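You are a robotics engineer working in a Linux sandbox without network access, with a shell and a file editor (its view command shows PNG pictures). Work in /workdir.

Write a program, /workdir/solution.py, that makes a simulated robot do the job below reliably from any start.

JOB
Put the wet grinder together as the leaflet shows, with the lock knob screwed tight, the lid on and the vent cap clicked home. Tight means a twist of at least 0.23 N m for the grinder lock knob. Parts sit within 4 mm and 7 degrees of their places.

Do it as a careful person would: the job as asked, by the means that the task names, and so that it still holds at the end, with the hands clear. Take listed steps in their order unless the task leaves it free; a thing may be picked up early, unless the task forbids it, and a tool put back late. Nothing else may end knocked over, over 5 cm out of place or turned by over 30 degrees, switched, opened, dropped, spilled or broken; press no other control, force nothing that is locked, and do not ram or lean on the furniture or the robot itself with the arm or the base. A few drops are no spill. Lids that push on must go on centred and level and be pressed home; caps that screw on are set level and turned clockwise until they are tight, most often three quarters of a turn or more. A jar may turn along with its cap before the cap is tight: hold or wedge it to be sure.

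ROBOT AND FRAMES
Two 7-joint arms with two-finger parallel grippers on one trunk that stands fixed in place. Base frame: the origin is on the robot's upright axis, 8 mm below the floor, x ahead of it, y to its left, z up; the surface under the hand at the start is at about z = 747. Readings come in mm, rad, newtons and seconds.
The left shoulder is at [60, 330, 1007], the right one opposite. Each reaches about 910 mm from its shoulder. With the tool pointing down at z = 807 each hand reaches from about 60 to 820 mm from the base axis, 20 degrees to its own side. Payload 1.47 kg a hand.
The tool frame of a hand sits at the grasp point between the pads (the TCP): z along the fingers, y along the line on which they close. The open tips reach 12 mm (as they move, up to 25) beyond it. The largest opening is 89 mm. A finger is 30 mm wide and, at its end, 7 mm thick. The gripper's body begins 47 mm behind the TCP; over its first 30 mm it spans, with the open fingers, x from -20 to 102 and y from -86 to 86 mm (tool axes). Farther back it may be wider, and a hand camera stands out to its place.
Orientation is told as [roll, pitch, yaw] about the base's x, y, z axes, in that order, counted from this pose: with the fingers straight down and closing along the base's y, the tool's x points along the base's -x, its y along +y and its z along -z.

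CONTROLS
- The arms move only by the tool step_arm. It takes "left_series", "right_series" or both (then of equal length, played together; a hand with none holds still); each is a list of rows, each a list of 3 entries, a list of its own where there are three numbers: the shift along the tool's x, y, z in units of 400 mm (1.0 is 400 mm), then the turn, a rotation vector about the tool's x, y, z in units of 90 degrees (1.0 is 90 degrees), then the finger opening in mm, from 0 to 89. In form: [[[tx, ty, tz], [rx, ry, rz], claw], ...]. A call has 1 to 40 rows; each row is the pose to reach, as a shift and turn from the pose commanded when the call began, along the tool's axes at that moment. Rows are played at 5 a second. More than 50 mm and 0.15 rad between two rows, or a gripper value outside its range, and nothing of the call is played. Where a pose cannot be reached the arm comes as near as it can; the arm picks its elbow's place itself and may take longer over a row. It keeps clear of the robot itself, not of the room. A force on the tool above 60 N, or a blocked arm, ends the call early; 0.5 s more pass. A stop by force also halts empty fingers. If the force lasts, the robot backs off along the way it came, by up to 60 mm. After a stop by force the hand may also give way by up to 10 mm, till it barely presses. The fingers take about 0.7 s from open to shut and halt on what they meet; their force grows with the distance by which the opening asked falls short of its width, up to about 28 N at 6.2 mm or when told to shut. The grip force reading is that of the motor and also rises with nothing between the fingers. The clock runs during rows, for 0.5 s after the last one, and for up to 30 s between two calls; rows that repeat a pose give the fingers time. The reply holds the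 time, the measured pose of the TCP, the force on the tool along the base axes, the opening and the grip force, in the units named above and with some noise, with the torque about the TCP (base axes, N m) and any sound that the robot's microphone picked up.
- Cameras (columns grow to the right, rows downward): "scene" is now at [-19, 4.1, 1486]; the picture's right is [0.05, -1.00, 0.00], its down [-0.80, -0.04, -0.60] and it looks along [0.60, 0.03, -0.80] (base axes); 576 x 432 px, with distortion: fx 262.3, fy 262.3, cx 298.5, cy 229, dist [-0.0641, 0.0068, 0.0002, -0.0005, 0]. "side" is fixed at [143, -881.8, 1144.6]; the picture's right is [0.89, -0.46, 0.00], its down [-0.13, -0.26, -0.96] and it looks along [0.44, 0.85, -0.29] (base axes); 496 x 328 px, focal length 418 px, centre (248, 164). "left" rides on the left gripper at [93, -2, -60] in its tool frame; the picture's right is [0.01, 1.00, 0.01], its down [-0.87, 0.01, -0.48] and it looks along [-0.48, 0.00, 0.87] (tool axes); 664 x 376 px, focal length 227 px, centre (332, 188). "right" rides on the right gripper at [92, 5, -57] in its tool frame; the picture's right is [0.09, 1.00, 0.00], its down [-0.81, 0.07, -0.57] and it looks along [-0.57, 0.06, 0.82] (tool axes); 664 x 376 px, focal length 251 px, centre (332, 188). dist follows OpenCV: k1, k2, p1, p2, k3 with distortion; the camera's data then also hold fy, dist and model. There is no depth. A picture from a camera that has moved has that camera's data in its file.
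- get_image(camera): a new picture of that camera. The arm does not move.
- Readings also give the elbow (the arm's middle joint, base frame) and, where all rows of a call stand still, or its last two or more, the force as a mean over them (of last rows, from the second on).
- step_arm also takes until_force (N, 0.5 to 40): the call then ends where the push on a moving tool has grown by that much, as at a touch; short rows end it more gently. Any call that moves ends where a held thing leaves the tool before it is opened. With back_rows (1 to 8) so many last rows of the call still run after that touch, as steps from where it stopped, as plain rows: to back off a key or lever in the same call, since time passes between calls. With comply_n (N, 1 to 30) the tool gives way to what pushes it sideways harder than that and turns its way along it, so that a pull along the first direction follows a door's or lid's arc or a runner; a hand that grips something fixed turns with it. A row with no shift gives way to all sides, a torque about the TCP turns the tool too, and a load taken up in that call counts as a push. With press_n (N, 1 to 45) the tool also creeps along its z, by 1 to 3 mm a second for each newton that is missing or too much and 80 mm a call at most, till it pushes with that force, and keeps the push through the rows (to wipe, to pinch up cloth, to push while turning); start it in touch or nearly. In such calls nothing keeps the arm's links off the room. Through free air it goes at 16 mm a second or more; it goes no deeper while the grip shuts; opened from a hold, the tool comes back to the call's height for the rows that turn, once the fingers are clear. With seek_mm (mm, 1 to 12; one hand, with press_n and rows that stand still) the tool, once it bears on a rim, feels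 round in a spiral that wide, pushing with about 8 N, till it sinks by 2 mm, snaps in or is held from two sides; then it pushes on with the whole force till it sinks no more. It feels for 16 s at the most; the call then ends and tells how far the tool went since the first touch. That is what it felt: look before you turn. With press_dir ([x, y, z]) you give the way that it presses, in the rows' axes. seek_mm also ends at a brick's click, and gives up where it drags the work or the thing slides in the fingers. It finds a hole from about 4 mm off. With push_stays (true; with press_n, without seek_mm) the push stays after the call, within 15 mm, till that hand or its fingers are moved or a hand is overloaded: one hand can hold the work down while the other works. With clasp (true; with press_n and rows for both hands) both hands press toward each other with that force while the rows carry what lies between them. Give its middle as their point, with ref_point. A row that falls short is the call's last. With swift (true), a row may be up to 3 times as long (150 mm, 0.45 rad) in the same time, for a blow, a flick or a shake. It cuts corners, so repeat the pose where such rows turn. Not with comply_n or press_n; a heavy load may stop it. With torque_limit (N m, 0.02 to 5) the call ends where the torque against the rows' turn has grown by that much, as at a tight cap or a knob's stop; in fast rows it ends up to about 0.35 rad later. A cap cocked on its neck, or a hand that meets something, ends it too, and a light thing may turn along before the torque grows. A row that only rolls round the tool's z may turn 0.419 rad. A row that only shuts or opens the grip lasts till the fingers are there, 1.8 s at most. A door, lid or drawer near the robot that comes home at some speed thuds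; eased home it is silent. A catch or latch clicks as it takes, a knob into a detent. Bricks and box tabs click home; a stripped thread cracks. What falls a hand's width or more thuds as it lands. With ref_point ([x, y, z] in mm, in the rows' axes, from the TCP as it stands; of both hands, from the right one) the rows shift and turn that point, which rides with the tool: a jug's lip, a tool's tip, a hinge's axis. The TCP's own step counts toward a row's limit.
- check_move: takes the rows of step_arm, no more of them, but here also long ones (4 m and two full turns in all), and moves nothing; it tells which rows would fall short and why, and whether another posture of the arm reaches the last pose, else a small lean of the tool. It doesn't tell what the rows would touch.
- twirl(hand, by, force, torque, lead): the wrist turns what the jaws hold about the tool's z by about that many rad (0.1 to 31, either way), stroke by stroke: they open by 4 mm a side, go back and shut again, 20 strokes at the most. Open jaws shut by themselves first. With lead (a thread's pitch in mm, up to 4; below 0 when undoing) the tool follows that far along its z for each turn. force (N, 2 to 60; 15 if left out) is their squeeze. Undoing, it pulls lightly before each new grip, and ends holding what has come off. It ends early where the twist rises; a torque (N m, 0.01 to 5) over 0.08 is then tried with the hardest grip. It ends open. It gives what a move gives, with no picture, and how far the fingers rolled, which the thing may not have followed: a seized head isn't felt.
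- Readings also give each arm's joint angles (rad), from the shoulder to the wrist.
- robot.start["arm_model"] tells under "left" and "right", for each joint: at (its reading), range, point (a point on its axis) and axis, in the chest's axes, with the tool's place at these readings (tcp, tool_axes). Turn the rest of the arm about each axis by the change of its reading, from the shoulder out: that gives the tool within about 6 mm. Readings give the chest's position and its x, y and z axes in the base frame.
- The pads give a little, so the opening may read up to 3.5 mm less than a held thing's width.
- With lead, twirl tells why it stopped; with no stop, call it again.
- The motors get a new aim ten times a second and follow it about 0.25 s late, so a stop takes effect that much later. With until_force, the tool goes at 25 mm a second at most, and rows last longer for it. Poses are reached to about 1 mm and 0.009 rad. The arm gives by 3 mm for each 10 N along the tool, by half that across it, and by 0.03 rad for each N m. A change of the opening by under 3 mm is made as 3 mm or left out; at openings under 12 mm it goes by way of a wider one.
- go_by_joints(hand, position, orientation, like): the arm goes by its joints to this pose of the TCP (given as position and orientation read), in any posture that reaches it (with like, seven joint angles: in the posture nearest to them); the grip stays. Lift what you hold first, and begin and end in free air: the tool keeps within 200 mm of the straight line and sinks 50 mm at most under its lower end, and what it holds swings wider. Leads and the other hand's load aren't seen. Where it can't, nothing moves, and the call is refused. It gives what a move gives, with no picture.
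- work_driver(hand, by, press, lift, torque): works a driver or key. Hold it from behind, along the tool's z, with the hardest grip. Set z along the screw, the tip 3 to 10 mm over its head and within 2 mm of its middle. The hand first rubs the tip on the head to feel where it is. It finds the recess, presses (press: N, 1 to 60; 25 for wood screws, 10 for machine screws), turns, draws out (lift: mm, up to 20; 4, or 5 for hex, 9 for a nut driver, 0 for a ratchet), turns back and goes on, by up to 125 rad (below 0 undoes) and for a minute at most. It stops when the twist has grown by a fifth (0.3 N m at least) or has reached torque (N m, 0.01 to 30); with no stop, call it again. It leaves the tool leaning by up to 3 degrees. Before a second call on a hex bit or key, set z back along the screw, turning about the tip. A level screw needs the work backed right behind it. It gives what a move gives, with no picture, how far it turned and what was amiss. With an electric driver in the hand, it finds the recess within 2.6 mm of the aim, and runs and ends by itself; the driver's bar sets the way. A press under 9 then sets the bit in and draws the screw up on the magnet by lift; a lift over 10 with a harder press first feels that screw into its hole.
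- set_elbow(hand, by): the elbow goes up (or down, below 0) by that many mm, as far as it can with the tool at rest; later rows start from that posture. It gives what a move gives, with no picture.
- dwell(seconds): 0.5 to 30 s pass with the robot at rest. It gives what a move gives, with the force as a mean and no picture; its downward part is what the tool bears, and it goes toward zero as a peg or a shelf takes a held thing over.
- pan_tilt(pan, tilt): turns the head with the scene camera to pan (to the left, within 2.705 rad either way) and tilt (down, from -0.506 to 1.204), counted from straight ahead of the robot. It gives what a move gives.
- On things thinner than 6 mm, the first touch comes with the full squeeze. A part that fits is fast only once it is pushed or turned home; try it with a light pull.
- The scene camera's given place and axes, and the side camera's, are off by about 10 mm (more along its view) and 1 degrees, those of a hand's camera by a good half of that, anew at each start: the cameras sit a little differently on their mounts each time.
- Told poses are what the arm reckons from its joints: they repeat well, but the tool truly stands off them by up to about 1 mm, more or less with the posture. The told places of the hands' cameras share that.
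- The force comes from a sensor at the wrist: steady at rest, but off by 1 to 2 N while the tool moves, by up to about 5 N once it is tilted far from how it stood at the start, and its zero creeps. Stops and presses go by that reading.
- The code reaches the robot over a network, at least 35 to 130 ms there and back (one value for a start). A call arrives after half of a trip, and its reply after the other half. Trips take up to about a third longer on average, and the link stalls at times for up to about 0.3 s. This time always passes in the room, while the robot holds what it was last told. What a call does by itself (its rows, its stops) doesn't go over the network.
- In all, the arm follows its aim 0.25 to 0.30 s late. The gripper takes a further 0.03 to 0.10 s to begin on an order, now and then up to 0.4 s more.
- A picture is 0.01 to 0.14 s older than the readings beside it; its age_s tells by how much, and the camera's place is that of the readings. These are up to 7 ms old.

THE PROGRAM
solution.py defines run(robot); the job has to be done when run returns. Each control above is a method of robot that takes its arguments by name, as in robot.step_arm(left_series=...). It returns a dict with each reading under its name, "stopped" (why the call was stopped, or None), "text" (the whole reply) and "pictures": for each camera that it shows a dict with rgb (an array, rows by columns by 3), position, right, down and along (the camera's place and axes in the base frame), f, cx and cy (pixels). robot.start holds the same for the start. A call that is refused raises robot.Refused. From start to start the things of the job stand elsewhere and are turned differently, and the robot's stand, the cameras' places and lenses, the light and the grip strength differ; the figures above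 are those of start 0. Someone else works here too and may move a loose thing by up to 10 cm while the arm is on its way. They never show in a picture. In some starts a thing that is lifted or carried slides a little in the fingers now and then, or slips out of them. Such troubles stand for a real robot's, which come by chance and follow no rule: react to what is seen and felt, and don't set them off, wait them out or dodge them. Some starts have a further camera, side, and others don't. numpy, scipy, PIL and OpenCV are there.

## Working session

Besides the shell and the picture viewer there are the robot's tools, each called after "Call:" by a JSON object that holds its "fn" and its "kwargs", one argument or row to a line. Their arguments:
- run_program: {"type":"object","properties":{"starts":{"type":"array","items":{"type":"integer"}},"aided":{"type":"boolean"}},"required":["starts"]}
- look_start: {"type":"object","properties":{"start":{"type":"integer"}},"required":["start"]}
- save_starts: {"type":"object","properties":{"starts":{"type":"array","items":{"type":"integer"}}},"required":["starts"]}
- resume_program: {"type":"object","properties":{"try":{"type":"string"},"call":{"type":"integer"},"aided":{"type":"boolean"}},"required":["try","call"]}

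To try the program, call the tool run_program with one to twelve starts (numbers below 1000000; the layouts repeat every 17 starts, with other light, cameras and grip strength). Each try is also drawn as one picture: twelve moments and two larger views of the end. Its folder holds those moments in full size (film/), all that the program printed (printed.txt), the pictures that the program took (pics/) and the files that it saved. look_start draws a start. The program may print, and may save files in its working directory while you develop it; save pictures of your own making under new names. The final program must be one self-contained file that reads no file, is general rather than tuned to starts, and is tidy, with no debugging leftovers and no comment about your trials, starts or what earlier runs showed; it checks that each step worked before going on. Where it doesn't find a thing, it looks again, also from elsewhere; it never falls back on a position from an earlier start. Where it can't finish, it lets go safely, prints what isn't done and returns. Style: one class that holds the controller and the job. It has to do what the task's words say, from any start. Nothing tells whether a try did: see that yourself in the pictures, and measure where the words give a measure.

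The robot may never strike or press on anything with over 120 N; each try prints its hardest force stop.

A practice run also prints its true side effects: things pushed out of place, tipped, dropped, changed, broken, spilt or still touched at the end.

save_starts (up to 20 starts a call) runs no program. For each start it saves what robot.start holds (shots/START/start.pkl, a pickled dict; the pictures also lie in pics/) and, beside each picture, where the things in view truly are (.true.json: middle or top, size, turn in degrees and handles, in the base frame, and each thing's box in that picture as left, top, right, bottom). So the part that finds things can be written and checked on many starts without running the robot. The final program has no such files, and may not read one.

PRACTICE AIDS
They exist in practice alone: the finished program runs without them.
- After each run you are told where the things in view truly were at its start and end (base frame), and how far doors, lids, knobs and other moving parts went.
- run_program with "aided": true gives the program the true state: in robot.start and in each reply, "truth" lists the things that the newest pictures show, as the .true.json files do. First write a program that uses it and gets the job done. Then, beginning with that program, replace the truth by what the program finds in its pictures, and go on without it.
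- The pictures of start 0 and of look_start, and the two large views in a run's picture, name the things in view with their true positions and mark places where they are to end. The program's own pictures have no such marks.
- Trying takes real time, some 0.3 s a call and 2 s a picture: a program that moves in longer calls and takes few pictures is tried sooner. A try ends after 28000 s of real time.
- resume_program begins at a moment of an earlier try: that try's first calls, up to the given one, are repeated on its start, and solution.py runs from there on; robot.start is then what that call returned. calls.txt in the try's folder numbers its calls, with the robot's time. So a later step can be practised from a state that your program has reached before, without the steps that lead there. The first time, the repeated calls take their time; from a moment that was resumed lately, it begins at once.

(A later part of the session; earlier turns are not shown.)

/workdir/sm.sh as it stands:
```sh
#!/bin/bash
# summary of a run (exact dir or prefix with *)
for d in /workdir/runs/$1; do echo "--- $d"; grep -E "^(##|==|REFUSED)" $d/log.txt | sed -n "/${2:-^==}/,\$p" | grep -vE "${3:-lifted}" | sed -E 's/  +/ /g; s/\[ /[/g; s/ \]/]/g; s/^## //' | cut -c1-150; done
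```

Call:
{"fn": "run_program", "kwargs": {
  "starts": [17,19,21,22,24,25,26,27,29,31,32,33],
  "aided": true
}}

```text
start 17: the program ran to its end; ended at 1606 s after 971 calls; force stops 0; side effects: none; picture: runs/032_start17/film.png
truly, at the start (base frame, mm): blue shaft seal middle [533.0, 343.0, 764.0], turned 130.0 degrees; black drive coupling middle [377.0, 147.0, 764.0], turned -71.0 degrees; steel grinder drum middle [698.0, 341.0, 805.0], turned 119.0 degrees; red thrust bush middle [440.0, 281.0, 764.0], turned 101.0 degrees; white stone holder middle [529.0, 211.0, 786.0], turned 165.0 degrees; roller stone middle [503.0, 106.0, 790.0], turned -1.0 degrees; blue batter wiper middle [507.0, -55.0, 790.0], turned -178.0 degrees; roller stone middle [501.0, 16.0, 790.0], turned 179.0 degrees; blue batter wiper middle [505.0, -122.0, 791.0], turned 179.0 degrees; yellow keeper disc middle [422.0, -343.0, 764.0], turned -62.0 degrees; pressure spring middle [470.0, -336.0, 769.0], turned -67.0 degrees; brass spring collar middle [535.0, -434.0, 753.0], turned -107.0 degrees; clear grinder lid middle [663.0, -310.0, 780.0], turned 108.0 degrees; grinder lock knob middle [364.0, -167.0, 761.0], turned -19.0 degrees; white vent cap middle [437.0, -273.0, 766.0], turned 66.0 degrees; green work board middle [579.0, -30.0, 760.0], turned -91.0 degrees
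truly, at the end (base frame, mm): blue shaft seal middle [660.0, 6.0, 816.0], turned 133.0 degrees; black drive coupling middle [660.0, 7.0, 830.0], turned -1.0 degrees; steel grinder drum middle [660.0, 6.0, 884.0], turned -159.0 degrees; red thrust bush middle [659.0, 6.0, 863.0], turned 145.0 degrees; white stone holder middle [660.0, 6.0, 896.0], turned -95.0 degrees; roller stone middle [657.0, -40.0, 888.0], turned -4.0 degrees; blue batter wiper middle [708.0, 2.0, 892.0], turned -5.0 degrees; roller stone middle [664.0, 51.0, 888.0], turned 174.0 degrees; blue batter wiper middle [612.0, 10.0, 892.0], turned 175.0 degrees; yellow keeper disc middle [659.0, 6.0, 928.0], turned 71.0 degrees; pressure spring middle [660.0, 6.0, 943.0], turned 45.0 degrees; brass spring collar middle [660.0, 7.0, 959.0], turned -7.0 degrees; clear grinder lid middle [660.0, 4.0, 944.0], turned 119.0 degrees; grinder lock knob middle [660.0, 6.0, 982.0], turned -142.0 degrees; white vent cap middle [657.0, -139.0, 896.0], turned 113.0 degrees
Trying again: the drum slipped out of the fingers.
Trying again: no hold takes the lid to its place.
Trying again: no hold takes the lid to its place.
The grinder is put together.

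start 19: the program ran to its end; ended at 1608 s after 920 calls; force stops 0; side effects: wg knob on the floor; picture: runs/032_start19/film.png
truly, at the start (base frame, mm): blue shaft seal middle [444.0, 394.0, 752.0], turned 59.0 degrees; black drive coupling middle [335.0, 175.0, 754.0], turned 63.0 degrees; steel grinder drum middle [623.0, 357.0, 792.0], turned -165.0 degrees; red thrust bush middle [301.0, 280.0, 740.0], turned -51.0 degrees; white stone holder middle [443.0, 318.0, 773.0], turned 145.0 degrees; roller stone middle [449.0, 158.0, 777.0], turned 4.0 degrees; blue batter wiper middle [467.0, -22.0, 778.0], turned -176.0 degrees; roller stone middle [455.0, 68.0, 777.0], turned -176.0 degrees; blue batter wiper middle [454.0, -49.0, 777.0], turned -178.0 degrees; yellow keeper disc middle [453.0, -290.0, 751.0], turned 123.0 degrees; pressure spring middle [634.0, -192.0, 756.0], turned -134.0 degrees; brass spring collar middle [359.0, -212.0, 751.0], turned 150.0 degrees; clear grinder lid middle [634.0, -366.0, 765.0], turned -123.0 degrees; grinder lock knob middle [347.0, -276.0, 748.0], turned 172.0 degrees; white vent cap middle [453.0, -122.0, 753.0], turned -96.0 degrees; wet grinder base middle [617.0, 25.0, 855.0], turned -86.0 degrees
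truly, at the end (base frame, mm): black drive coupling middle [614.0, 71.0, 817.0], turned 93.0 degrees; steel grinder drum middle [615.0, 72.0, 871.0], turned -26.0 degrees; red thrust bush middle [615.0, 72.0, 850.0], turned 23.0 degrees; white stone holder middle [614.0, 71.0, 882.0], turned -86.0 degrees; roller stone middle [616.0, 25.0, 875.0], turned 4.0 degrees; blue batter wiper middle [566.0, 67.0, 878.0], turned -176.0 degrees; roller stone middle [609.0, 117.0, 874.0], turned -175.0 degrees; blue batter wiper middle [662.0, 75.0, 878.0], turned 4.0 degrees; yellow keeper disc middle [614.0, 72.0, 915.0], turned 17.0 degrees; pressure spring middle [615.0, 72.0, 930.0], turned -164.0 degrees; brass spring collar middle [615.0, 72.0, 946.0], turned -91.0 degrees; clear grinder lid middle [634.0, -367.0, 765.0], turned -123.0 degrees; grinder lock knob middle [284.0, -340.0, 7.0], turned -1.0 degrees; white vent cap middle [453.0, -122.0, 753.0], turned -96.0 degrees
Trying again: no hold takes the knob to its place.
Trying again: the knob is not where it was.
Trying again: no hold takes the knob to its place.
Trying again: the knob is not where it was.
Trying again: no hold takes the knob to its place.
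Stopped: DEV STOP. Not done: knob, vent, lid.

start 21: the program ran to its end; ended at 1620 s after 829 calls; force stops 0; side effects: none; picture: runs/032_start21/film.png
truly, at the start (base frame, mm): blue shaft seal middle [401.0, 243.0, 748.0], turned 163.0 degrees; black drive coupling middle [373.0, 361.0, 740.0], turned -125.0 degrees; steel grinder drum middle [594.0, 335.0, 788.0], turned -173.0 degrees; red thrust bush middle [290.0, 321.0, 737.0], turned -176.0 degrees; white stone holder middle [321.0, 233.0, 770.0], turned -12.0 degrees; roller stone middle [450.0, 102.0, 773.0], turned 5.0 degrees; blue batter wiper middle [462.0, -62.0, 774.0], turned -165.0 degrees; roller stone middle [458.0, 12.0, 773.0], turned -175.0 degrees; blue batter wiper middle [473.0, -109.0, 774.0], turned -167.0 degrees; yellow keeper disc middle [510.0, -277.0, 748.0], turned 172.0 degrees; pressure spring middle [402.0, -348.0, 753.0], turned -123.0 degrees; brass spring collar middle [408.0, -414.0, 748.0], turned -87.0 degrees; clear grinder lid middle [681.0, -276.0, 764.0], turned -5.0 degrees; grinder lock knob middle [391.0, -180.0, 755.0], turned 3.0 degrees; white vent cap middle [551.0, -387.0, 750.0], turned -172.0 degrees; wet grinder base middle [621.0, -27.0, 852.0], turned -85.0 degrees
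truly, at the end (base frame, mm): blue shaft seal middle [618.0, 20.0, 800.0], turned 155.0 degrees; steel grinder drum middle [618.0, 19.0, 868.0], turned 171.0 degrees; red thrust bush middle [617.0, 19.0, 846.0], turned 178.0 degrees; white stone holder middle [618.0, 19.0, 879.0], turned -85.0 degrees; roller stone middle [623.0, -27.0, 872.0], turned 5.0 degrees; blue batter wiper middle [570.0, 15.0, 875.0], turned -175.0 degrees; roller stone middle [615.0, 65.0, 872.0], turned -176.0 degrees; blue batter wiper middle [666.0, 24.0, 875.0], turned 5.0 degrees; yellow keeper disc middle [618.0, 19.0, 912.0], turned 75.0 degrees; pressure spring middle [382.0, -347.0, 751.0], turned -93.0 degrees; brass spring collar middle [408.0, -414.0, 748.0], turned -87.0 degrees; clear grinder lid middle [681.0, -277.0, 764.0], turned -5.0 degrees; grinder lock knob middle [391.0, -180.0, 755.0], turned 3.0 degrees; white vent cap middle [551.0, -387.0, 750.0], turned -172.0 degrees
Trying again: the fingers missed the wiper.
Trying again: the fingers missed the wiper.
Trying again: no hold takes the wiper to its place.
Trying again: no hold takes the wiper to its place.
Trying again: the spring is not where it was.
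Trying again: no hold takes the spring to its place.
Trying again: no hold takes the spring to its place.
Trying again: no hold takes the spring to its place.
Trying again: no hold takes the spring to its place.
Stopped: DEV STOP. Not done: spring, collar, knob, vent, lid.

start 22: the program ran to its end; ended at 1613 s after 934 calls; force stops 0; side effects: none; picture: runs/032_start22/film.png
truly, at the start (base frame, mm): blue shaft seal middle [362.0, 139.0, 752.0], turned 53.0 degrees; black drive coupling middle [472.0, 307.0, 766.0], turned -7.0 degrees; steel grinder drum middle [679.0, 235.0, 804.0], turned -94.0 degrees; red thrust bush middle [481.0, 219.0, 764.0], turned 94.0 degrees; white stone holder middle [508.0, 152.0, 785.0], turned 14.0 degrees; roller stone middle [515.0, 77.0, 789.0], turned 10.0 degrees; blue batter wiper middle [554.0, -122.0, 790.0], turned -166.0 degrees; roller stone middle [533.0, -20.0, 789.0], turned -169.0 degrees; blue batter wiper middle [561.0, -149.0, 790.0], turned -170.0 degrees; yellow keeper disc middle [600.0, -243.0, 763.0], turned 62.0 degrees; pressure spring middle [522.0, -277.0, 768.0], turned 48.0 degrees; brass spring collar middle [523.0, -404.0, 763.0], turned 164.0 degrees; clear grinder lid middle [749.0, -342.0, 780.0], turned 66.0 degrees; grinder lock knob middle [578.0, -350.0, 770.0], turned -150.0 degrees; white vent cap middle [636.0, -455.0, 754.0], turned -39.0 degrees; green work board middle [617.0, -43.0, 759.0], turned -80.0 degrees
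truly, at the end (base frame, mm): blue shaft seal middle [691.0, 8.0, 816.0], turned 40.0 degrees; black drive coupling middle [690.0, 8.0, 830.0], turned 24.0 degrees; steel grinder drum middle [691.0, 9.0, 885.0], turned -51.0 degrees; red thrust bush middle [691.0, 8.0, 863.0], turned 130.0 degrees; white stone holder middle [691.0, 9.0, 896.0], turned 100.0 degrees; roller stone middle [700.0, -37.0, 889.0], turned 13.0 degrees; blue batter wiper middle [739.0, 17.0, 892.0], turned 10.0 degrees; roller stone middle [684.0, 55.0, 888.0], turned -172.0 degrees; blue batter wiper middle [643.0, 1.0, 892.0], turned -170.0 degrees; yellow keeper disc middle [691.0, 9.0, 929.0], turned -17.0 degrees; pressure spring middle [691.0, 9.0, 945.0], turned -32.0 degrees; brass spring collar middle [691.0, 9.0, 961.0], turned -100.0 degrees; clear grinder lid middle [690.0, 10.0, 946.0], turned 70.0 degrees; grinder lock knob middle [691.0, 8.0, 985.0], turned -73.0 degrees; white vent cap middle [716.0, -137.0, 897.0], turned 15.0 degrees
The grinder is put together.

start 24: the program ran to its end; ended at 2224 s after 1164 calls; force stops 0; side effects: none; picture: runs/032_start24/film.png
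truly, at the start (base frame, mm): blue shaft seal middle [526.0, 200.0, 761.0], turned 13.0 degrees; black drive coupling middle [479.0, 283.0, 759.0], turned -66.0 degrees; steel grinder drum middle [727.0, 158.0, 804.0], turned 74.0 degrees; red thrust bush middle [389.0, 224.0, 761.0], turned 124.0 degrees; white stone holder middle [511.0, 73.0, 784.0], turned 84.0 degrees; roller stone middle [463.0, 6.0, 788.0], turned -11.0 degrees; blue batter wiper middle [432.0, -182.0, 789.0], turned 169.0 degrees; roller stone middle [441.0, -103.0, 788.0], turned 169.0 degrees; blue batter wiper middle [423.0, -216.0, 789.0], turned 160.0 degrees; yellow keeper disc middle [316.0, -243.0, 761.0], turned 107.0 degrees; pressure spring middle [303.0, -342.0, 766.0], turned 54.0 degrees; brass spring collar middle [302.0, -507.0, 761.0], turned 108.0 degrees; clear grinder lid middle [565.0, -457.0, 778.0], turned -171.0 degrees; grinder lock knob middle [312.0, -409.0, 768.0], turned 93.0 degrees; white vent cap middle [427.0, -335.0, 763.0], turned -60.0 degrees; wet grinder base middle [597.0, -175.0, 870.0], turned -101.0 degrees
truly, at the end (base frame, mm): blue shaft seal middle [607.0, -126.0, 816.0], turned 46.0 degrees; black drive coupling middle [607.0, -126.0, 830.0], turned 76.0 degrees; steel grinder drum middle [607.0, -127.0, 888.0], turned 94.0 degrees; red thrust bush middle [608.0, -127.0, 865.0], turned 169.0 degrees; white stone holder middle [607.0, -126.0, 899.0], turned 81.0 degrees; roller stone middle [600.0, -175.0, 891.0], turned -9.0 degrees; blue batter wiper middle [557.0, -118.0, 895.0], turned 171.0 degrees; roller stone middle [614.0, -79.0, 892.0], turned 171.0 degrees; blue batter wiper middle [657.0, -135.0, 895.0], turned -9.0 degrees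; yellow keeper disc middle [607.0, -127.0, 934.0], turned -158.0 degrees; pressure spring middle [607.0, -126.0, 950.0], turned 29.0 degrees; brass spring collar middle [608.0, -127.0, 966.0], turned -86.0 degrees; clear grinder lid middle [565.0, -456.0, 778.0], turned -172.0 degrees; grinder lock knob middle [607.0, -127.0, 992.0], turned -93.0 degrees; white vent cap middle [577.0, -277.0, 900.0], turned -136.0 degrees; green checked napkin middle [458.0, -753.0, 761.0], its own corners [[561.0, -799.0, 744.0], [560.0, -697.0, 744.0], [371.0, -726.0, 744.0], [452.0, -870.0, 747.0]], 29% lying open
Trying again: the fingers met something at the stone.
Trying again: the fingers met something at the stone.
Trying again: the wiper is not where it was.
Trying again: the wiper is not where it was.
Trying again: no hold takes the wiper to its place.
Trying again: no hold takes the wiper to its place.
Trying again: the spring is not where it was.
Trying again: the spring is not where it was.
Trying again: the lid is not where it was.
Trying again: no hold takes the lid to its place.
Trying again: no hold takes the lid to its place.
Trying again: no hold takes the lid to its place.
Trying again: no hold takes the lid to its place.
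Stopped: DEV STOP. Not done: lid.

start 25: the program ran to its end; ended at 1249 s after 651 calls; force stops 0; side effects: none; picture: runs/032_start25/film.png
truly, at the start (base frame, mm): blue shaft seal middle [472.0, 290.0, 751.0], turned -126.0 degrees; black drive coupling middle [560.0, 437.0, 742.0], turned -31.0 degrees; steel grinder drum middle [757.0, 333.0, 794.0], turned 48.0 degrees; red thrust bush middle [457.0, 412.0, 751.0], turned 157.0 degrees; white stone holder middle [416.0, 241.0, 774.0], turned -171.0 degrees; roller stone middle [505.0, 158.0, 778.0], turned -7.0 degrees; blue batter wiper middle [494.0, -20.0, 778.0], turned 171.0 degrees; roller stone middle [492.0, 74.0, 778.0], turned -179.0 degrees; blue batter wiper middle [480.0, -82.0, 779.0], turned 173.0 degrees; yellow keeper disc middle [355.0, -324.0, 751.0], turned 110.0 degrees; pressure spring middle [359.0, -123.0, 756.0], turned 0.0 degrees; brass spring collar middle [350.0, -241.0, 751.0], turned -3.0 degrees; clear grinder lid middle [625.0, -315.0, 768.0], turned 137.0 degrees; grinder lock knob middle [456.0, -262.0, 758.0], turned 124.0 degrees; white vent cap middle [467.0, -382.0, 753.0], turned 155.0 degrees; wet grinder base middle [652.0, -15.0, 861.0], turned -97.0 degrees
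truly, at the end (base frame, mm): blue shaft seal middle [659.0, 35.0, 806.0], turned -81.0 degrees; black drive coupling middle [659.0, 35.0, 821.0], turned 129.0 degrees; steel grinder drum middle [659.0, 34.0, 878.0], turned -8.0 degrees; red thrust bush middle [659.0, 34.0, 855.0], turned -58.0 degrees; white stone holder middle [659.0, 35.0, 890.0], turned 81.0 degrees; roller stone middle [665.0, 83.0, 882.0], turned -7.0 degrees; blue batter wiper middle [495.0, -29.0, 762.0], turned 171.0 degrees; roller stone middle [513.0, 30.0, 774.0], turned 97.0 degrees; blue batter wiper middle [480.0, -83.0, 779.0], turned 173.0 degrees; yellow keeper disc middle [356.0, -324.0, 751.0], turned 110.0 degrees; pressure spring middle [359.0, -123.0, 756.0], turned 0.0 degrees; brass spring collar middle [350.0, -241.0, 751.0], turned -3.0 degrees; clear grinder lid middle [625.0, -315.0, 768.0], turned 137.0 degrees; grinder lock knob middle [456.0, -263.0, 758.0], turned 124.0 degrees; white vent cap middle [467.0, -382.0, 753.0], turned 155.0 degrees; green checked napkin middle [552.0, -601.0, 751.0], its own corners [[657.0, -640.0, 734.0], [650.0, -538.0, 734.0], [463.0, -580.0, 734.0], [555.0, -717.0, 736.0]], 29% lying open
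Trying again: the stone is not where it was.
Trying again: the fingers met something at the stone.
Trying again: the fingers met something at the stone.
Trying again: the fingers met something at the stone.
Trying again: the stone is not where it was.
Stopped: DEV STOP. Not done: stone, wiper, wiper, keeper, spring, collar, knob, vent, lid.

start 26: the program ran to its end; ended at 1756 s after 1043 calls; force stops 0; side effects: none; picture: runs/032_start26/film.png
truly, at the start (base frame, mm): blue shaft seal middle [462.0, 280.0, 753.0], turned 138.0 degrees; black drive coupling middle [389.0, -335.0, 756.0], turned 59.0 degrees; steel grinder drum middle [611.0, 253.0, 795.0], turned 95.0 degrees; red thrust bush middle [312.0, 81.0, 753.0], turned 115.0 degrees; white stone holder middle [347.0, 225.0, 775.0], turned -27.0 degrees; roller stone middle [430.0, 152.0, 779.0], turned -2.0 degrees; blue batter wiper middle [421.0, -12.0, 780.0], turned -166.0 degrees; roller stone middle [426.0, 49.0, 779.0], turned 174.0 degrees; blue batter wiper middle [429.0, -82.0, 780.0], turned 178.0 degrees; yellow keeper disc middle [400.0, -146.0, 753.0], turned 117.0 degrees; pressure spring middle [333.0, -270.0, 758.0], turned 87.0 degrees; brass spring collar middle [325.0, -187.0, 753.0], turned -17.0 degrees; clear grinder lid middle [577.0, -315.0, 770.0], turned -44.0 degrees; grinder lock knob middle [324.0, -118.0, 760.0], turned 167.0 degrees; white vent cap middle [438.0, 383.0, 755.0], turned 152.0 degrees; green work board middle [507.0, 12.0, 748.0], turned -92.0 degrees
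truly, at the end (base frame, mm): blue shaft seal middle [590.0, 47.0, 806.0], turned 88.0 degrees; black drive coupling middle [590.0, 47.0, 820.0], turned -106.0 degrees; steel grinder drum middle [591.0, 47.0, 876.0], turned 91.0 degrees; red thrust bush middle [591.0, 47.0, 854.0], turned -74.0 degrees; white stone holder middle [591.0, 47.0, 888.0], turned 89.0 degrees; roller stone middle [593.0, 94.0, 880.0], turned -3.0 degrees; blue batter wiper middle [541.0, 47.0, 884.0], turned 179.0 degrees; roller stone middle [591.0, -1.0, 880.0], turned 0.0 degrees; blue batter wiper middle [640.0, 45.0, 884.0], turned -1.0 degrees; yellow keeper disc middle [591.0, 47.0, 921.0], turned -152.0 degrees; pressure spring middle [591.0, 47.0, 937.0], turned -13.0 degrees; brass spring collar middle [591.0, 47.0, 953.0], turned 123.0 degrees; clear grinder lid middle [592.0, 48.0, 938.0], turned -102.0 degrees; grinder lock knob middle [590.0, 47.0, 977.0], turned 82.0 degrees; white vent cap middle [585.0, -102.0, 888.0], turned 56.0 degrees; green checked napkin middle [547.0, -594.0, 754.0], its own corners [[655.0, -623.0, 736.0], [638.0, -522.0, 736.0], [456.0, -582.0, 736.0], [560.0, -710.0, 739.0]], 29% lying open
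Trying again: the keeper is not where it was.
Trying again: the lid is not where it was.
Trying again: no hold takes the lid to its place.
The grinder is put together.

start 27: the program ran to its end; ended at 1276 s after 645 calls; force stops 0; side effects: none; picture: runs/032_start27/film.png
truly, at the start (base frame, mm): blue shaft seal middle [302.0, 205.0, 762.0], turned -155.0 degrees; black drive coupling middle [368.0, -168.0, 765.0], turned -25.0 degrees; steel grinder drum middle [571.0, 429.0, 804.0], turned 91.0 degrees; red thrust bush middle [320.0, 284.0, 762.0], turned -28.0 degrees; white stone holder middle [427.0, 360.0, 785.0], turned -83.0 degrees; roller stone middle [415.0, 229.0, 788.0], turned 3.0 degrees; blue batter wiper middle [431.0, 39.0, 790.0], turned -177.0 degrees; roller stone middle [418.0, 134.0, 789.0], turned 8.0 degrees; blue batter wiper middle [436.0, 2.0, 789.0], turned -178.0 degrees; yellow keeper disc middle [463.0, -108.0, 761.0], turned -167.0 degrees; pressure spring middle [435.0, -258.0, 767.0], turned 164.0 degrees; brass spring collar middle [376.0, -88.0, 761.0], turned -15.0 degrees; clear grinder lid middle [625.0, -256.0, 779.0], turned -149.0 degrees; grinder lock knob middle [553.0, -131.0, 769.0], turned 133.0 degrees; white vent cap middle [375.0, 449.0, 764.0], turned 54.0 degrees; wet grinder base middle [589.0, 87.0, 871.0], turned -87.0 degrees
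truly, at the end (base frame, mm): blue shaft seal middle [587.0, 137.0, 816.0], turned -148.0 degrees; black drive coupling middle [587.0, 135.0, 831.0], turned -73.0 degrees; steel grinder drum middle [587.0, 137.0, 888.0], turned -117.0 degrees; red thrust bush middle [587.0, 138.0, 866.0], turned -27.0 degrees; white stone holder middle [586.0, 137.0, 900.0], turned -86.0 degrees; roller stone middle [583.0, 185.0, 892.0], turned 3.0 degrees; blue batter wiper middle [431.0, 39.0, 790.0], turned -177.0 degrees; roller stone middle [394.0, 191.0, 785.0], turned -86.0 degrees; blue batter wiper middle [436.0, 2.0, 789.0], turned -178.0 degrees; yellow keeper disc middle [463.0, -108.0, 761.0], turned -167.0 degrees; pressure spring middle [435.0, -258.0, 767.0], turned 164.0 degrees; brass spring collar middle [376.0, -88.0, 761.0], turned -15.0 degrees; clear grinder lid middle [625.0, -256.0, 779.0], turned -149.0 degrees; grinder lock knob middle [553.0, -132.0, 769.0], turned 133.0 degrees; white vent cap middle [375.0, 449.0, 764.0], turned 54.0 degrees; green checked napkin middle [598.0, -508.0, 762.0], its own corners [[708.0, -527.0, 745.0], [683.0, -428.0, 745.0], [507.0, -503.0, 745.0], [621.0, -622.0, 747.0]], 29% lying open
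Trying again: the holder is not where it was.
Trying again: the fingers met something at the stone.
Trying again: the fingers met something at the stone.
Trying again: the fingers met something at the stone.
Trying again: the stone is not where it was.
Trying again: the stone is not where it was.
Stopped: DEV STOP. Not done: stone, wiper, wiper, keeper, spring, collar, knob, vent, lid.

start 29: the program ran to its end; ended at 1356 s after 751 calls; force stops 0; side effects: none; picture: runs/032_start29/film.png
truly, at the start (base frame, mm): blue shaft seal middle [443.0, 231.0, 748.0], turned -118.0 degrees; black drive coupling middle [298.0, 352.0, 751.0], turned -101.0 degrees; steel grinder drum middle [593.0, 277.0, 790.0], turned 21.0 degrees; red thrust bush middle [416.0, 438.0, 736.0], turned -11.0 degrees; white stone holder middle [299.0, 53.0, 770.0], turned -4.0 degrees; roller stone middle [407.0, 145.0, 774.0], turned 6.0 degrees; blue batter wiper middle [433.0, -40.0, 775.0], turned -174.0 degrees; roller stone middle [417.0, 53.0, 774.0], turned -174.0 degrees; blue batter wiper middle [438.0, -88.0, 775.0], turned -174.0 degrees; yellow keeper disc middle [374.0, -170.0, 748.0], turned -95.0 degrees; pressure spring middle [346.0, -255.0, 753.0], turned 135.0 degrees; brass spring collar middle [369.0, -326.0, 748.0], turned 11.0 degrees; clear grinder lid middle [630.0, -351.0, 765.0], turned -123.0 degrees; grinder lock knob middle [445.0, -395.0, 745.0], turned 162.0 degrees; white vent cap middle [472.0, -260.0, 750.0], turned -101.0 degrees; wet grinder base middle [586.0, 15.0, 855.0], turned -84.0 degrees
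truly, at the end (base frame, mm): black drive coupling middle [580.0, 63.0, 816.0], turned -115.0 degrees; steel grinder drum middle [581.0, 64.0, 872.0], turned 24.0 degrees; red thrust bush middle [580.0, 64.0, 850.0], turned 115.0 degrees; white stone holder middle [581.0, 64.0, 884.0], turned -83.0 degrees; roller stone middle [404.0, 214.0, 771.0], turned 94.0 degrees; blue batter wiper middle [433.0, -40.0, 775.0], turned -174.0 degrees; roller stone middle [575.0, 111.0, 876.0], turned -173.0 degrees; blue batter wiper middle [438.0, -88.0, 775.0], turned -174.0 degrees; yellow keeper disc middle [374.0, -170.0, 748.0], turned -95.0 degrees; pressure spring middle [346.0, -254.0, 753.0], turned 135.0 degrees; brass spring collar middle [369.0, -326.0, 748.0], turned 11.0 degrees; clear grinder lid middle [630.0, -351.0, 765.0], turned -123.0 degrees; grinder lock knob middle [445.0, -395.0, 745.0], turned 162.0 degrees; white vent cap middle [472.0, -259.0, 750.0], turned -101.0 degrees
Trying again: the coupling is not where it was.
Trying again: the stone is not where it was.
Trying again: the stone is not where it was.
Trying again: the stone is not where it was.
Trying again: the stone sticks above its place.
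Trying again: no hold takes the stone to its place.
Stopped: DEV STOP. Not done: stone, wiper, wiper, keeper, spring, collar, knob, vent, lid.

start 31: the program ran to its end; ended at 1368 s after 685 calls; force stops 1, the hardest at 60 N; side effects: none; picture: runs/032_start31/film.png
truly, at the start (base frame, mm): blue shaft seal middle [294.0, 254.0, 766.0], turned 0.0 degrees; black drive coupling middle [396.0, 448.0, 764.0], turned -27.0 degrees; steel grinder drum middle [571.0, 365.0, 809.0], turned -147.0 degrees; red thrust bush middle [406.0, 370.0, 766.0], turned -6.0 degrees; white stone holder middle [315.0, 141.0, 789.0], turned 63.0 degrees; roller stone middle [415.0, 187.0, 793.0], turned 8.0 degrees; blue batter wiper middle [427.0, 16.0, 793.0], turned -164.0 degrees; roller stone middle [425.0, 87.0, 793.0], turned -175.0 degrees; blue batter wiper middle [425.0, -73.0, 793.0], turned -175.0 degrees; yellow keeper disc middle [456.0, -207.0, 766.0], turned 157.0 degrees; pressure spring middle [474.0, -308.0, 771.0], turned -59.0 degrees; brass spring collar middle [437.0, -391.0, 754.0], turned 150.0 degrees; clear grinder lid middle [625.0, -246.0, 783.0], turned -61.0 degrees; grinder lock knob middle [357.0, -278.0, 773.0], turned 104.0 degrees; white vent cap middle [382.0, -190.0, 768.0], turned 131.0 degrees; wet grinder base middle [595.0, 46.0, 875.0], turned -85.0 degrees
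truly, at the end (base frame, mm): blue shaft seal middle [592.0, 96.0, 820.0], turned -173.0 degrees; black drive coupling middle [592.0, 95.0, 835.0], turned 91.0 degrees; steel grinder drum middle [592.0, 95.0, 892.0], turned 6.0 degrees; red thrust bush middle [592.0, 95.0, 869.0], turned 112.0 degrees; white stone holder middle [592.0, 95.0, 904.0], turned -89.0 degrees; roller stone middle [592.0, 46.0, 896.0], turned -179.0 degrees; blue batter wiper middle [409.0, 11.0, 793.0], turned -165.0 degrees; roller stone middle [590.0, 142.0, 896.0], turned -179.0 degrees; blue batter wiper middle [463.0, -68.0, 776.0], turned 95.0 degrees; yellow keeper disc middle [456.0, -207.0, 766.0], turned 157.0 degrees; pressure spring middle [474.0, -308.0, 771.0], turned -59.0 degrees; brass spring collar middle [437.0, -391.0, 754.0], turned 150.0 degrees; clear grinder lid middle [625.0, -246.0, 783.0], turned -61.0 degrees; grinder lock knob middle [357.0, -278.0, 773.0], turned 104.0 degrees; white vent cap middle [382.0, -190.0, 768.0], turned 131.0 degrees; green checked napkin middle [628.0, -548.0, 767.0], its own corners [[739.0, -562.0, 749.0], [710.0, -465.0, 749.0], [537.0, -547.0, 749.0], [656.0, -661.0, 752.0]], 29% lying open
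Trying again: the fingers missed the wiper.
Trying again: no hold takes the wiper to its place.
Trying again: no hold takes the wiper to its place.
Trying again: no hold takes the wiper to its place.
Trying again: no hold takes the wiper to its place.
Stopped: DEV STOP. Not done: wiper, wiper, keeper, spring, collar, knob, vent, lid.

start 32: the program ran to its end; ended at 1583 s after 815 calls; force stops 0; side effects: none; picture: runs/032_start32/film.png
truly, at the start (base frame, mm): blue shaft seal middle [521.0, 341.0, 750.0], turned 158.0 degrees; black drive coupling middle [511.0, 200.0, 752.0], turned 130.0 degrees; steel grinder drum middle [772.0, 288.0, 790.0], turned 80.0 degrees; red thrust bush middle [453.0, 145.0, 750.0], turned -162.0 degrees; white stone holder middle [447.0, 62.0, 771.0], turned 152.0 degrees; roller stone middle [561.0, 112.0, 775.0], turned -7.0 degrees; blue batter wiper middle [539.0, -83.0, 776.0], turned 180.0 degrees; roller stone middle [549.0, 22.0, 775.0], turned 173.0 degrees; blue batter wiper middle [538.0, -143.0, 776.0], turned 159.0 degrees; yellow keeper disc middle [409.0, -323.0, 749.0], turned -6.0 degrees; pressure spring middle [686.0, -248.0, 754.0], turned 11.0 degrees; brass spring collar middle [639.0, -221.0, 749.0], turned 89.0 degrees; clear grinder lid middle [653.0, -410.0, 766.0], turned -108.0 degrees; grinder lock knob middle [491.0, -287.0, 756.0], turned -162.0 degrees; white vent cap middle [486.0, -195.0, 751.0], turned -79.0 degrees; wet grinder base middle [702.0, -52.0, 854.0], turned -97.0 degrees
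truly, at the end (base frame, mm): blue shaft seal middle [708.0, -5.0, 802.0], turned -129.0 degrees; black drive coupling middle [709.0, -5.0, 816.0], turned -67.0 degrees; steel grinder drum middle [708.0, -5.0, 871.0], turned 162.0 degrees; red thrust bush middle [708.0, -5.0, 849.0], turned -10.0 degrees; white stone holder middle [708.0, -5.0, 882.0], turned 88.0 degrees; roller stone middle [707.0, -52.0, 874.0], turned -2.0 degrees; blue batter wiper middle [659.0, -3.0, 878.0], turned 178.0 degrees; roller stone middle [709.0, 42.0, 875.0], turned 179.0 degrees; blue batter wiper middle [757.0, -7.0, 878.0], turned -2.0 degrees; yellow keeper disc middle [708.0, -6.0, 915.0], turned 130.0 degrees; pressure spring middle [687.0, -245.0, 754.0], turned -27.0 degrees; brass spring collar middle [639.0, -221.0, 749.0], turned 89.0 degrees; clear grinder lid middle [653.0, -410.0, 766.0], turned -108.0 degrees; grinder lock knob middle [491.0, -287.0, 756.0], turned -162.0 degrees; white vent cap middle [476.0, -199.0, 751.0], turned -79.0 degrees
Trying again: the wiper is not where it was.
Trying again: no hold takes the wiper to its place.
Trying again: no hold takes the wiper to its place.
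Trying again: the keeper slipped out of the fingers.
Trying again: no hold takes the spring to its place.
Trying again: no hold takes the spring to its place.
Trying again: the spring is not where it was.
Trying again: no hold takes the spring to its place.
Trying again: the spring slipped out of the fingers.
Stopped: DEV STOP. Not done: spring, collar, knob, vent, lid.

start 33: the program ran to its end; ended at 1621 s after 816 calls; force stops 0; side effects: none; picture: runs/032_start33/film.png
truly, at the start (base frame, mm): blue shaft seal middle [549.0, 237.0, 758.0], turned -29.0 degrees; black drive coupling middle [385.0, 394.0, 757.0], turned 163.0 degrees; steel grinder drum middle [669.0, 294.0, 799.0], turned 45.0 degrees; red thrust bush middle [406.0, 279.0, 758.0], turned -42.0 degrees; white stone holder middle [576.0, 475.0, 768.0], turned 90.0 degrees; roller stone middle [498.0, 189.0, 784.0], turned -3.0 degrees; blue batter wiper middle [484.0, -4.0, 784.0], turned 179.0 degrees; roller stone middle [490.0, 105.0, 784.0], turned 175.0 degrees; blue batter wiper middle [484.0, -36.0, 785.0], turned 175.0 degrees; yellow keeper disc middle [492.0, -112.0, 757.0], turned -155.0 degrees; pressure spring middle [609.0, -145.0, 763.0], turned -102.0 degrees; brass spring collar middle [373.0, -186.0, 757.0], turned -26.0 degrees; clear grinder lid middle [608.0, -316.0, 774.0], turned -38.0 degrees; grinder lock knob middle [451.0, -188.0, 764.0], turned 83.0 degrees; white vent cap middle [410.0, -282.0, 760.0], turned 154.0 degrees; wet grinder base middle [647.0, 36.0, 864.0], turned -95.0 degrees
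truly, at the end (base frame, mm): black drive coupling middle [653.0, 84.0, 825.0], turned 8.0 degrees; steel grinder drum middle [653.0, 85.0, 881.0], turned 40.0 degrees; red thrust bush middle [654.0, 85.0, 858.0], turned -17.0 degrees; white stone holder middle [653.0, 84.0, 892.0], turned 85.0 degrees; roller stone middle [657.0, 131.0, 884.0], turned -6.0 degrees; blue batter wiper middle [501.0, -38.0, 768.0], turned -125.0 degrees; roller stone middle [649.0, 37.0, 884.0], turned -6.0 degrees; blue batter wiper middle [603.0, 88.0, 888.0], turned 175.0 degrees; yellow keeper disc middle [493.0, -111.0, 757.0], turned -155.0 degrees; pressure spring middle [609.0, -145.0, 763.0], turned -102.0 degrees; brass spring collar middle [373.0, -186.0, 757.0], turned -26.0 degrees; clear grinder lid middle [609.0, -316.0, 774.0], turned -38.0 degrees; grinder lock knob middle [452.0, -188.0, 764.0], turned 83.0 degrees; white vent cap middle [410.0, -282.0, 760.0], turned 154.0 degrees; green checked napkin middle [573.0, -554.0, 759.0], its own corners [[680.0, -589.0, 741.0], [669.0, -488.0, 741.0], [484.0, -537.0, 741.0], [580.0, -671.0, 744.0]], 29% lying open
Trying again: the seal is not where it was.
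Trying again: the fingers met something at the wiper.
Trying again: the fingers met something at the wiper.
Trying again: the fingers met something at the wiper.
Trying again: the fingers met something at the wiper.
Trying again: no hold takes the wiper to its place.
Trying again: the fingers met something at the wiper.
Trying again: the fingers met something at the wiper.
Trying again: the fingers met something at the wiper.
Trying again: the fingers met something at the wiper.
Stopped: DEV STOP. Not done: wiper, keeper, spring, collar, knob, vent, lid.
```

```bash
cd /workdir && X='lifted|base base|hover|sight holder'; for s in 17 24 26; do ./sm.sh 032_start$s '== .* lid' "$X" | head -16; done; ./sm.sh 032_start19 '== .* knob' "$X"; for s in 21 32; do ./sm.sh 032_start$s '== .* spring' "$X"; done; ./sm.sh 032_start24 '== .* spring' "$X" | head -24
```

```text
--- /workdir/runs/032_start17
== 872 lid sim 1402.3 real 2757 calls 1703
877 p141 sight lid 0.24 [9.4 -315.8 21.6] t 0.0 err [0.7 0.2 0.1] tilt 0
880 p142 sight lid 0.21 [9.2 -316. 21.6] t 0.0 err [0.5 0.1 0.1] tilt 0
886 SETBACK dev drop lid
897 p145 find w0.27 next[(0.21, 0.15)] lid 0.15 [270.9 -694.7 79.3] t 91.0 err [255.4 -382. 57.6] tilt 0
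897 SETBACK no hold takes the lid to its place
906 p148 find w0.14 next[(0.14, 0.08)] lid 0.12 [235.5 -599.1 83.3] t 90.6 err [221.6 -286. 61.7] tilt 0
912 lid dragged [39. 7. 0.] [235.5 -599.1 83.3] err [221.6 -286. 61.7] tilt 0 yaw 108.0
913 SETBACK no hold takes the lid to its place
925 p151 find w0.24 next[(0.18, 0.28)] lid 0.22 [8.9 -315.7 21.6] t 0.0 err [0.1 0.3 0.1] tilt 0
929 p152 sight lid 0.25 [8.7 -315.1 21.6] t 0.0 err [-0.1 0.9 0.1] tilt 0
932 p153 sight lid 0.23 [8.8 -315.1 21.6] t 0.0 err [0. 1. 0.1] tilt 0
941 p154 held lid 0.2 [-17.8 -30.7 291.2] t 0.3 moved [-0. -0. -0.2] err [0.1 1. -0.9] tilt 0
961 lid lowered True -0.9/0 r az 59 lean 30 roll -0 [1.7 0.3 184.3] err [1.2 2.6 -2.6] tilt 0 yaw 119.0
969 p155 seated lid 0.21 [0.1 0.1 183.5] t 0.1 moved [0.1 0.1 -1.5] err [-0.8 2.4 -2.4] tilt 0
--- /workdir/runs/032_start24
== 1066 lid sim 1939.4 real 4066 calls 2294
1071 p182 sight lid 0.24 [25. -315.4 21.6] t 0.0 err [1.5 -0.1 1.9] tilt 0
1074 p183 sight lid 0.21 [24.8 -315.2 21.6] t 0.0 err [1.4 0.2 1.9] tilt 0
1080 SETBACK dev drop lid
1091 p186 find w0.33 next[(0.33, 0.13)] lid 0.13 [303.8 -529.5 79.6] t 91.1 err [242.9 -278.6 62.6] tilt 0
1096 p187 sight lid -0.0 [298.9 -531. 79.6] t 91.1 err [237.6 -279.1 62.6] tilt 0
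1096 SETBACK the lid is not where it was
1109 p190 find w0.19 next[(0.19, 0.16)] lid 0.16 [332.2 -511.2 80.3] t 90.1 err [275.9 -265.7 63.4] tilt 0
1109 SETBACK no hold takes the lid to its place
1119 p193 find w0.18 next[(0.18, 0.17)] lid 0.17 [318.8 -503.5 78.6] t 90.6 err [263.7 -255. 61.6] tilt 0
1124 lid dragged [39. 7. 0.] [318.8 -503.5 78.6] err [263.7 -255. 61.6] tilt 0 yaw -172.0
1125 SETBACK no hold takes the lid to its place
1137 p196 find w0.18 next[(0.18, 0.2)] lid 0.2 [322.3 -503.1 77.2] t 90.0 err [267.4 -255.4 60.1] tilt 0
1142 lid dragged [39. 7. 0.] [322.3 -503.1 77.2] err [267.4 -255.4 60.1] tilt 0 yaw -172.0
1143 SETBACK no hold takes the lid to its place
--- /workdir/runs/032_start26
== 949 lid sim 1568.5 real 3538 calls 2211
955 p145 sight lid 0.24 [1.6 -352.3 21.6] t 0.0 err [0.6 0. 0.2] tilt 0
958 p146 sight lid 0.23 [2. -352.6 21.6] t 0.0 err [1.1 -0.3 0.2] tilt 0
964 SETBACK dev drop lid
975 p149 find w0.29 next[(0.25, 0.23)] lid 0.2 [269.6 -600.9 79.5] t 91.3 err [263.5 -265.3 59.4] tilt 0
980 p150 sight lid 0.0 [264. -595.9 79.5] t 91.3 err [258. -260. 59.4] tilt 0
980 SETBACK the lid is not where it was
991 p153 find w0.37 next[(0.26, 0.2)] lid 0.15 [64.9 -198.8 90.9] t 88.4 err [70.7 154.4 71.1] tilt 0
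991 SETBACK no hold takes the lid to its place
1002 p156 find w0.38 next[(0.2, 0.14)] lid 0.25 [2.3 -353.3 21.6] t 0.0 err [0.3 -1. 0.2] tilt 0
1006 p157 sight lid 0.24 [2.2 -352.5 21.6] t 0.0 err [0.3 -0.2 0.2] tilt 0
1009 p158 sight lid 0.23 [2.5 -352.6 21.6] t 0.0 err [0.6 -0.4 0.2] tilt 0
1018 p159 held lid 0.2 [-33.1 -10.2 291.5] t 0.3 moved [-0. -0. -0.2] err [1.2 -0.7 0.5] tilt 0
1033 lid lowered True -1.8/0 r az 13 lean 30 roll 0 [0.8 1.3 183.3] err [1. -0.4 -2.2] tilt 0 yaw -102.0
1041 p160 seated lid 0.2 [0.1 0.2 181.6] t 0.2 moved [0.1 0.2 -3.4] err [-0.3 -1.4 -4.] tilt 0
--- /workdir/runs/032_start19
== 771 knob sim 1303.2 real 3059 calls 1745
775 p120 sight knob 0.31 [-290.1 -331. 4.4] t 11.6 err [-2.1 0.5 3.1] tilt 10
778 p121 sight knob 0.31 [-290.2 -330.7 4.4] t 11.5 err [-2.2 0.8 3.1] tilt 10
784 SETBACK dev drop knob
796 p124 find w0.26 next[(0.26, 0.15)] knob 0.27 [-336. 160. 5.7] t 102.5 err [-14.3 549.8 745.3] tilt 180
796 SETBACK no hold takes the knob to its place
806 p127 find w0.09 next[(0.18, 0.09)] knob 0.29 [-331.5 600.1 5.5] t 84.4 err [-36.2 987.4 745.2] tilt 180
811 p128 sight knob 0.02 [-323.3 601.5 5.5] t 84.4 err [-28.2 989.3 745.2] tilt 180
811 SETBACK the knob is not where it was
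821 NOT FOUND knob [(np.float32(0.14), np.float64(0.08)), (np.float32(0.14), np.float64(0.06))]
854 p141 find w0.24 next[(0.25, 0.1)] knob 0.16 [304.4 -475.6 4.8] t 88.6 err [660.8 -43.1 744.5] tilt 180
859 knob dragged [39. 7. 0.] [304.4 -475.6 4.8] err [660.8 -43.1 744.5] tilt 180 yaw -1.0
860 SETBACK no hold takes the knob to its place
870 p144 find w0.40 next[(0.4, 0.1)] knob 0.1 [-30.6 -636.3 5.3] t 96.1 err [337.5 -222.9 744.9] tilt 180
875 p145 sight knob 0.05 [-36.6 -631. 5.3] t 96.2 err [331.2 -218.1 744.9] tilt 180
875 SETBACK the knob is not where it was
911 p155 find w0.19 next[(0.22, 0.1)] knob 0.15 [-341.7 496.9 3.3] t 92.7 err [-39.7 884.8 743.] tilt 180
917 knob dragged [39. 7. 0.] [-341.7 496.9 3.3] err [-39.7 884.8 743.] tilt 180 yaw -1.0
918 SETBACK no hold takes the knob to its place
--- /workdir/runs/032_start21
== 740 spring sim 1359.1 real 3406 calls 1660
745 p120 sight spring 0.38 [-247.3 -346.4 10.4] t 0.0 err [0.4 -0.7 -0.3] tilt 0
748 p121 sight spring 0.31 [-247.2 -346.3 10.4] t 0.0 err [0.5 -0.6 -0.3] tilt 0
754 SETBACK dev drop spring
765 p124 find w0.66 next[(0.31, 0.23)] spring 0.17 [-265.4 -348.9 9.2] t 96.0 err [2.6 -5.8 0.6] tilt 90
769 p125 sight spring 0.08 [-270.5 -352.4 9.3] t 96.0 err [-2.1 -9.7 0.6] tilt 90
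769 SETBACK the spring is not where it was
779 p128 find w0.70 next[(0.7, 0.14)] spring 0.14 [88.6 -649.3 -3.9] t 92.2 err [382.6 -273.4 -12.5] tilt 90
779 SETBACK no hold takes the spring to its place
788 p131 find w0.34 next[(0.3, 0.23)] spring 0.27 [81.5 -648.8 -1.8] t 93.6 err [375.5 -273.5 -10.5] tilt 90
793 spring dragged [39. 7. 0.] [81.5 -648.8 -1.8] err [375.5 -273.5 -10.5] tilt 90 yaw -93.0
794 SETBACK no hold takes the spring to its place
805 p134 find w0.31 next[(0.3, 0.15)] spring 0.23 [113.1 -649.8 0.2] t 83.7 err [407.1 -271.6 -8.5] tilt 90
810 spring dragged [39. 7. 0.] [113.1 -649.8 0.2] err [407.1 -271.6 -8.5] tilt 90 yaw -93.0
811 SETBACK no hold takes the spring to its place
822 p137 find w0.42 next[(0.38, 0.16)] spring 0.19 [264.5 -270.1 -0.2] t 93.2 err [523.9 120.6 -8.9] tilt 90
826 spring dragged [-0. -40. 0.] [264.5 -270.1 -0.2] err [523.9 120.6 -8.9] tilt 90 yaw -93.0
827 SETBACK no hold takes the spring to its place
--- /workdir/runs/032_start32
== 715 spring sim 1338.2 real 3589 calls 1538
720 p120 sight spring 0.4 [9.4 -240.9 10.3] t 0.0 err [0.1 1.4 1.7] tilt 0
723 p121 sight spring 0.32 [9.4 -241.4 10.3] t 0.0 err [0. 0.9 1.7] tilt 0
729 SETBACK dev drop spring
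740 p124 find w0.58 next[(0.66, 0.37)] spring 0.5 [96.1 117. 8.] t 89.9 err [132.1 348.5 -0.7] tilt 0
740 SETBACK no hold takes the spring to its place
750 p127 find w0.37 next[(0.37, 0.27)] spring 0.27 [-325.7 385.7 -2.9] t 101.4 err [-256. 670.7 -11.7] tilt 0
755 spring dragged [39. 7. 0.] [-325.7 385.7 -2.9] err [-256. 670.7 -11.7] tilt 0 yaw 14.0
756 SETBACK no hold takes the spring to its place
766 p130 find w0.17 next[(0.2, 0.19)] spring 0.25 [-334.7 -241.8 -3.3] t 83.3 err [-344.3 44. -12.1] tilt 0
771 p131 sight spring 0.02 [-328.9 -247.6 -3.3] t 83.2 err [-339.3 37.5 -12.1] tilt 0
771 SETBACK the spring is not where it was
783 p134 find w0.41 next[(0.43, 0.32)] spring 0.37 [59.4 -564.5 -3.4] t 94.6 err [9.2 -328.7 -12.2] tilt 0
788 spring dragged [14. -38. 0.] [59.4 -564.5 -3.4] err [9.2 -328.7 -12.2] tilt 0 yaw 14.0
789 SETBACK no hold takes the spring to its place
799 p137 find w0.61 next[(0.37, 0.21)] spring 0.22 [9.2 -241.7 10.3] t 0.0 err [-0.3 0.6 1.7] tilt 0
803 p138 sight spring 0.37 [9.5 -240.9 10.3] t 0.0 err [0.2 1.4 1.7] tilt 0
806 p139 sight spring 0.34 [9.4 -241.2 10.3] t 0.0 err [0. 1.1 1.7] tilt 0
812 SETBACK the spring slipped out of the fingers
--- /workdir/runs/032_start24
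== 780 spring sim 1503.7 real 3430 calls 1757
785 p131 sight spring 0.35 [-243.6 -260.3 10.3] t 0.0 err [-0.3 -0.6 2.1] tilt 0
788 p132 sight spring 0.27 [-243.9 -260.6 10.3] t 0.0 err [-0.7 -0.9 2.1] tilt 0
794 SETBACK dev drop spring
805 p135 find w0.45 next[(0.37, 0.36)] spring 0.3 [-64.1 -558.9 -3.4] t 84.4 err [141.5 -360.3 -10.2] tilt 90
809 p136 sight spring 0.07 [-69.3 -554.8 -3.4] t 84.4 err [137.1 -355. -10.2] tilt 90
809 SETBACK the spring is not where it was
819 p139 find w0.46 next[(0.62, 0.15)] spring 0.31 [-318.9 -191.5 -3.5] t 89.9 err [-43.1 69.6 -10.4] tilt 90
824 p140 sight spring 0.01 [-319.6 -195.6 -3.5] t 89.9 err [-44.7 65.6 -10.4] tilt 90
824 SETBACK the spring is not where it was
859 p150 find w0.68 next[(0.34, 0.25)] spring 0.14 [-266.3 -251.6 10.6] t 83.1 err [-2.3 -4.2 4.3] tilt 90
863 p151 sight spring 0.19 [-257.8 -249.6 10.5] t 82.6 err [6.8 -3.9 4.3] tilt 90
866 p152 sight spring 0.1 [-258.4 -249.8 10.6] t 83.2 err [6.2 -4. 4.4] tilt 90
875 p153 held spring 0.3 [-19.8 19.3 272.8] t 0.2 moved [3.2 -4.9 -1.] err [-0.7 -0.8 0.8] tilt 169
886 spring lowered True 8.0/8 r az -56 lean 45 roll -0 [-0.2 0.4 192.7] err [-0.5 0.3 2.] tilt 173 yaw 30.0
894 p154 seated spring 0.23 [-0.1 0.1 186.8] t 0.0 moved [-0.1 0.1 2.2] err [-0. -0.8 2.8] tilt 180
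== 894 collar sim 1684.4 real 3687 calls 1953
898 p155 sight collar 0.41 [-214.5 -412.3 5.2] t 0.0 err [-0.1 1.4 1.7] tilt 0
901 p156 sight collar 0.36 [-214.3 -411.7 5.2] t 0.0 err [0.3 1.9 1.7] tilt 0
907 SETBACK dev drop collar
918 p159 find w0.56 next[] collar 0.5 [-215.9 -413.7 5.2] t 0.0 err [0.2 -0.8 1.7] tilt 0
922 p160 sight collar 0.41 [-216.9 -414.4 5.2] t 0.0 err [-1. -1.3 1.7] tilt 0
925 p161 sight collar 0.38 [-217.1 -414.6 5.2] t 0.0 err [-1.3 -1.5 1.7] tilt 0
```

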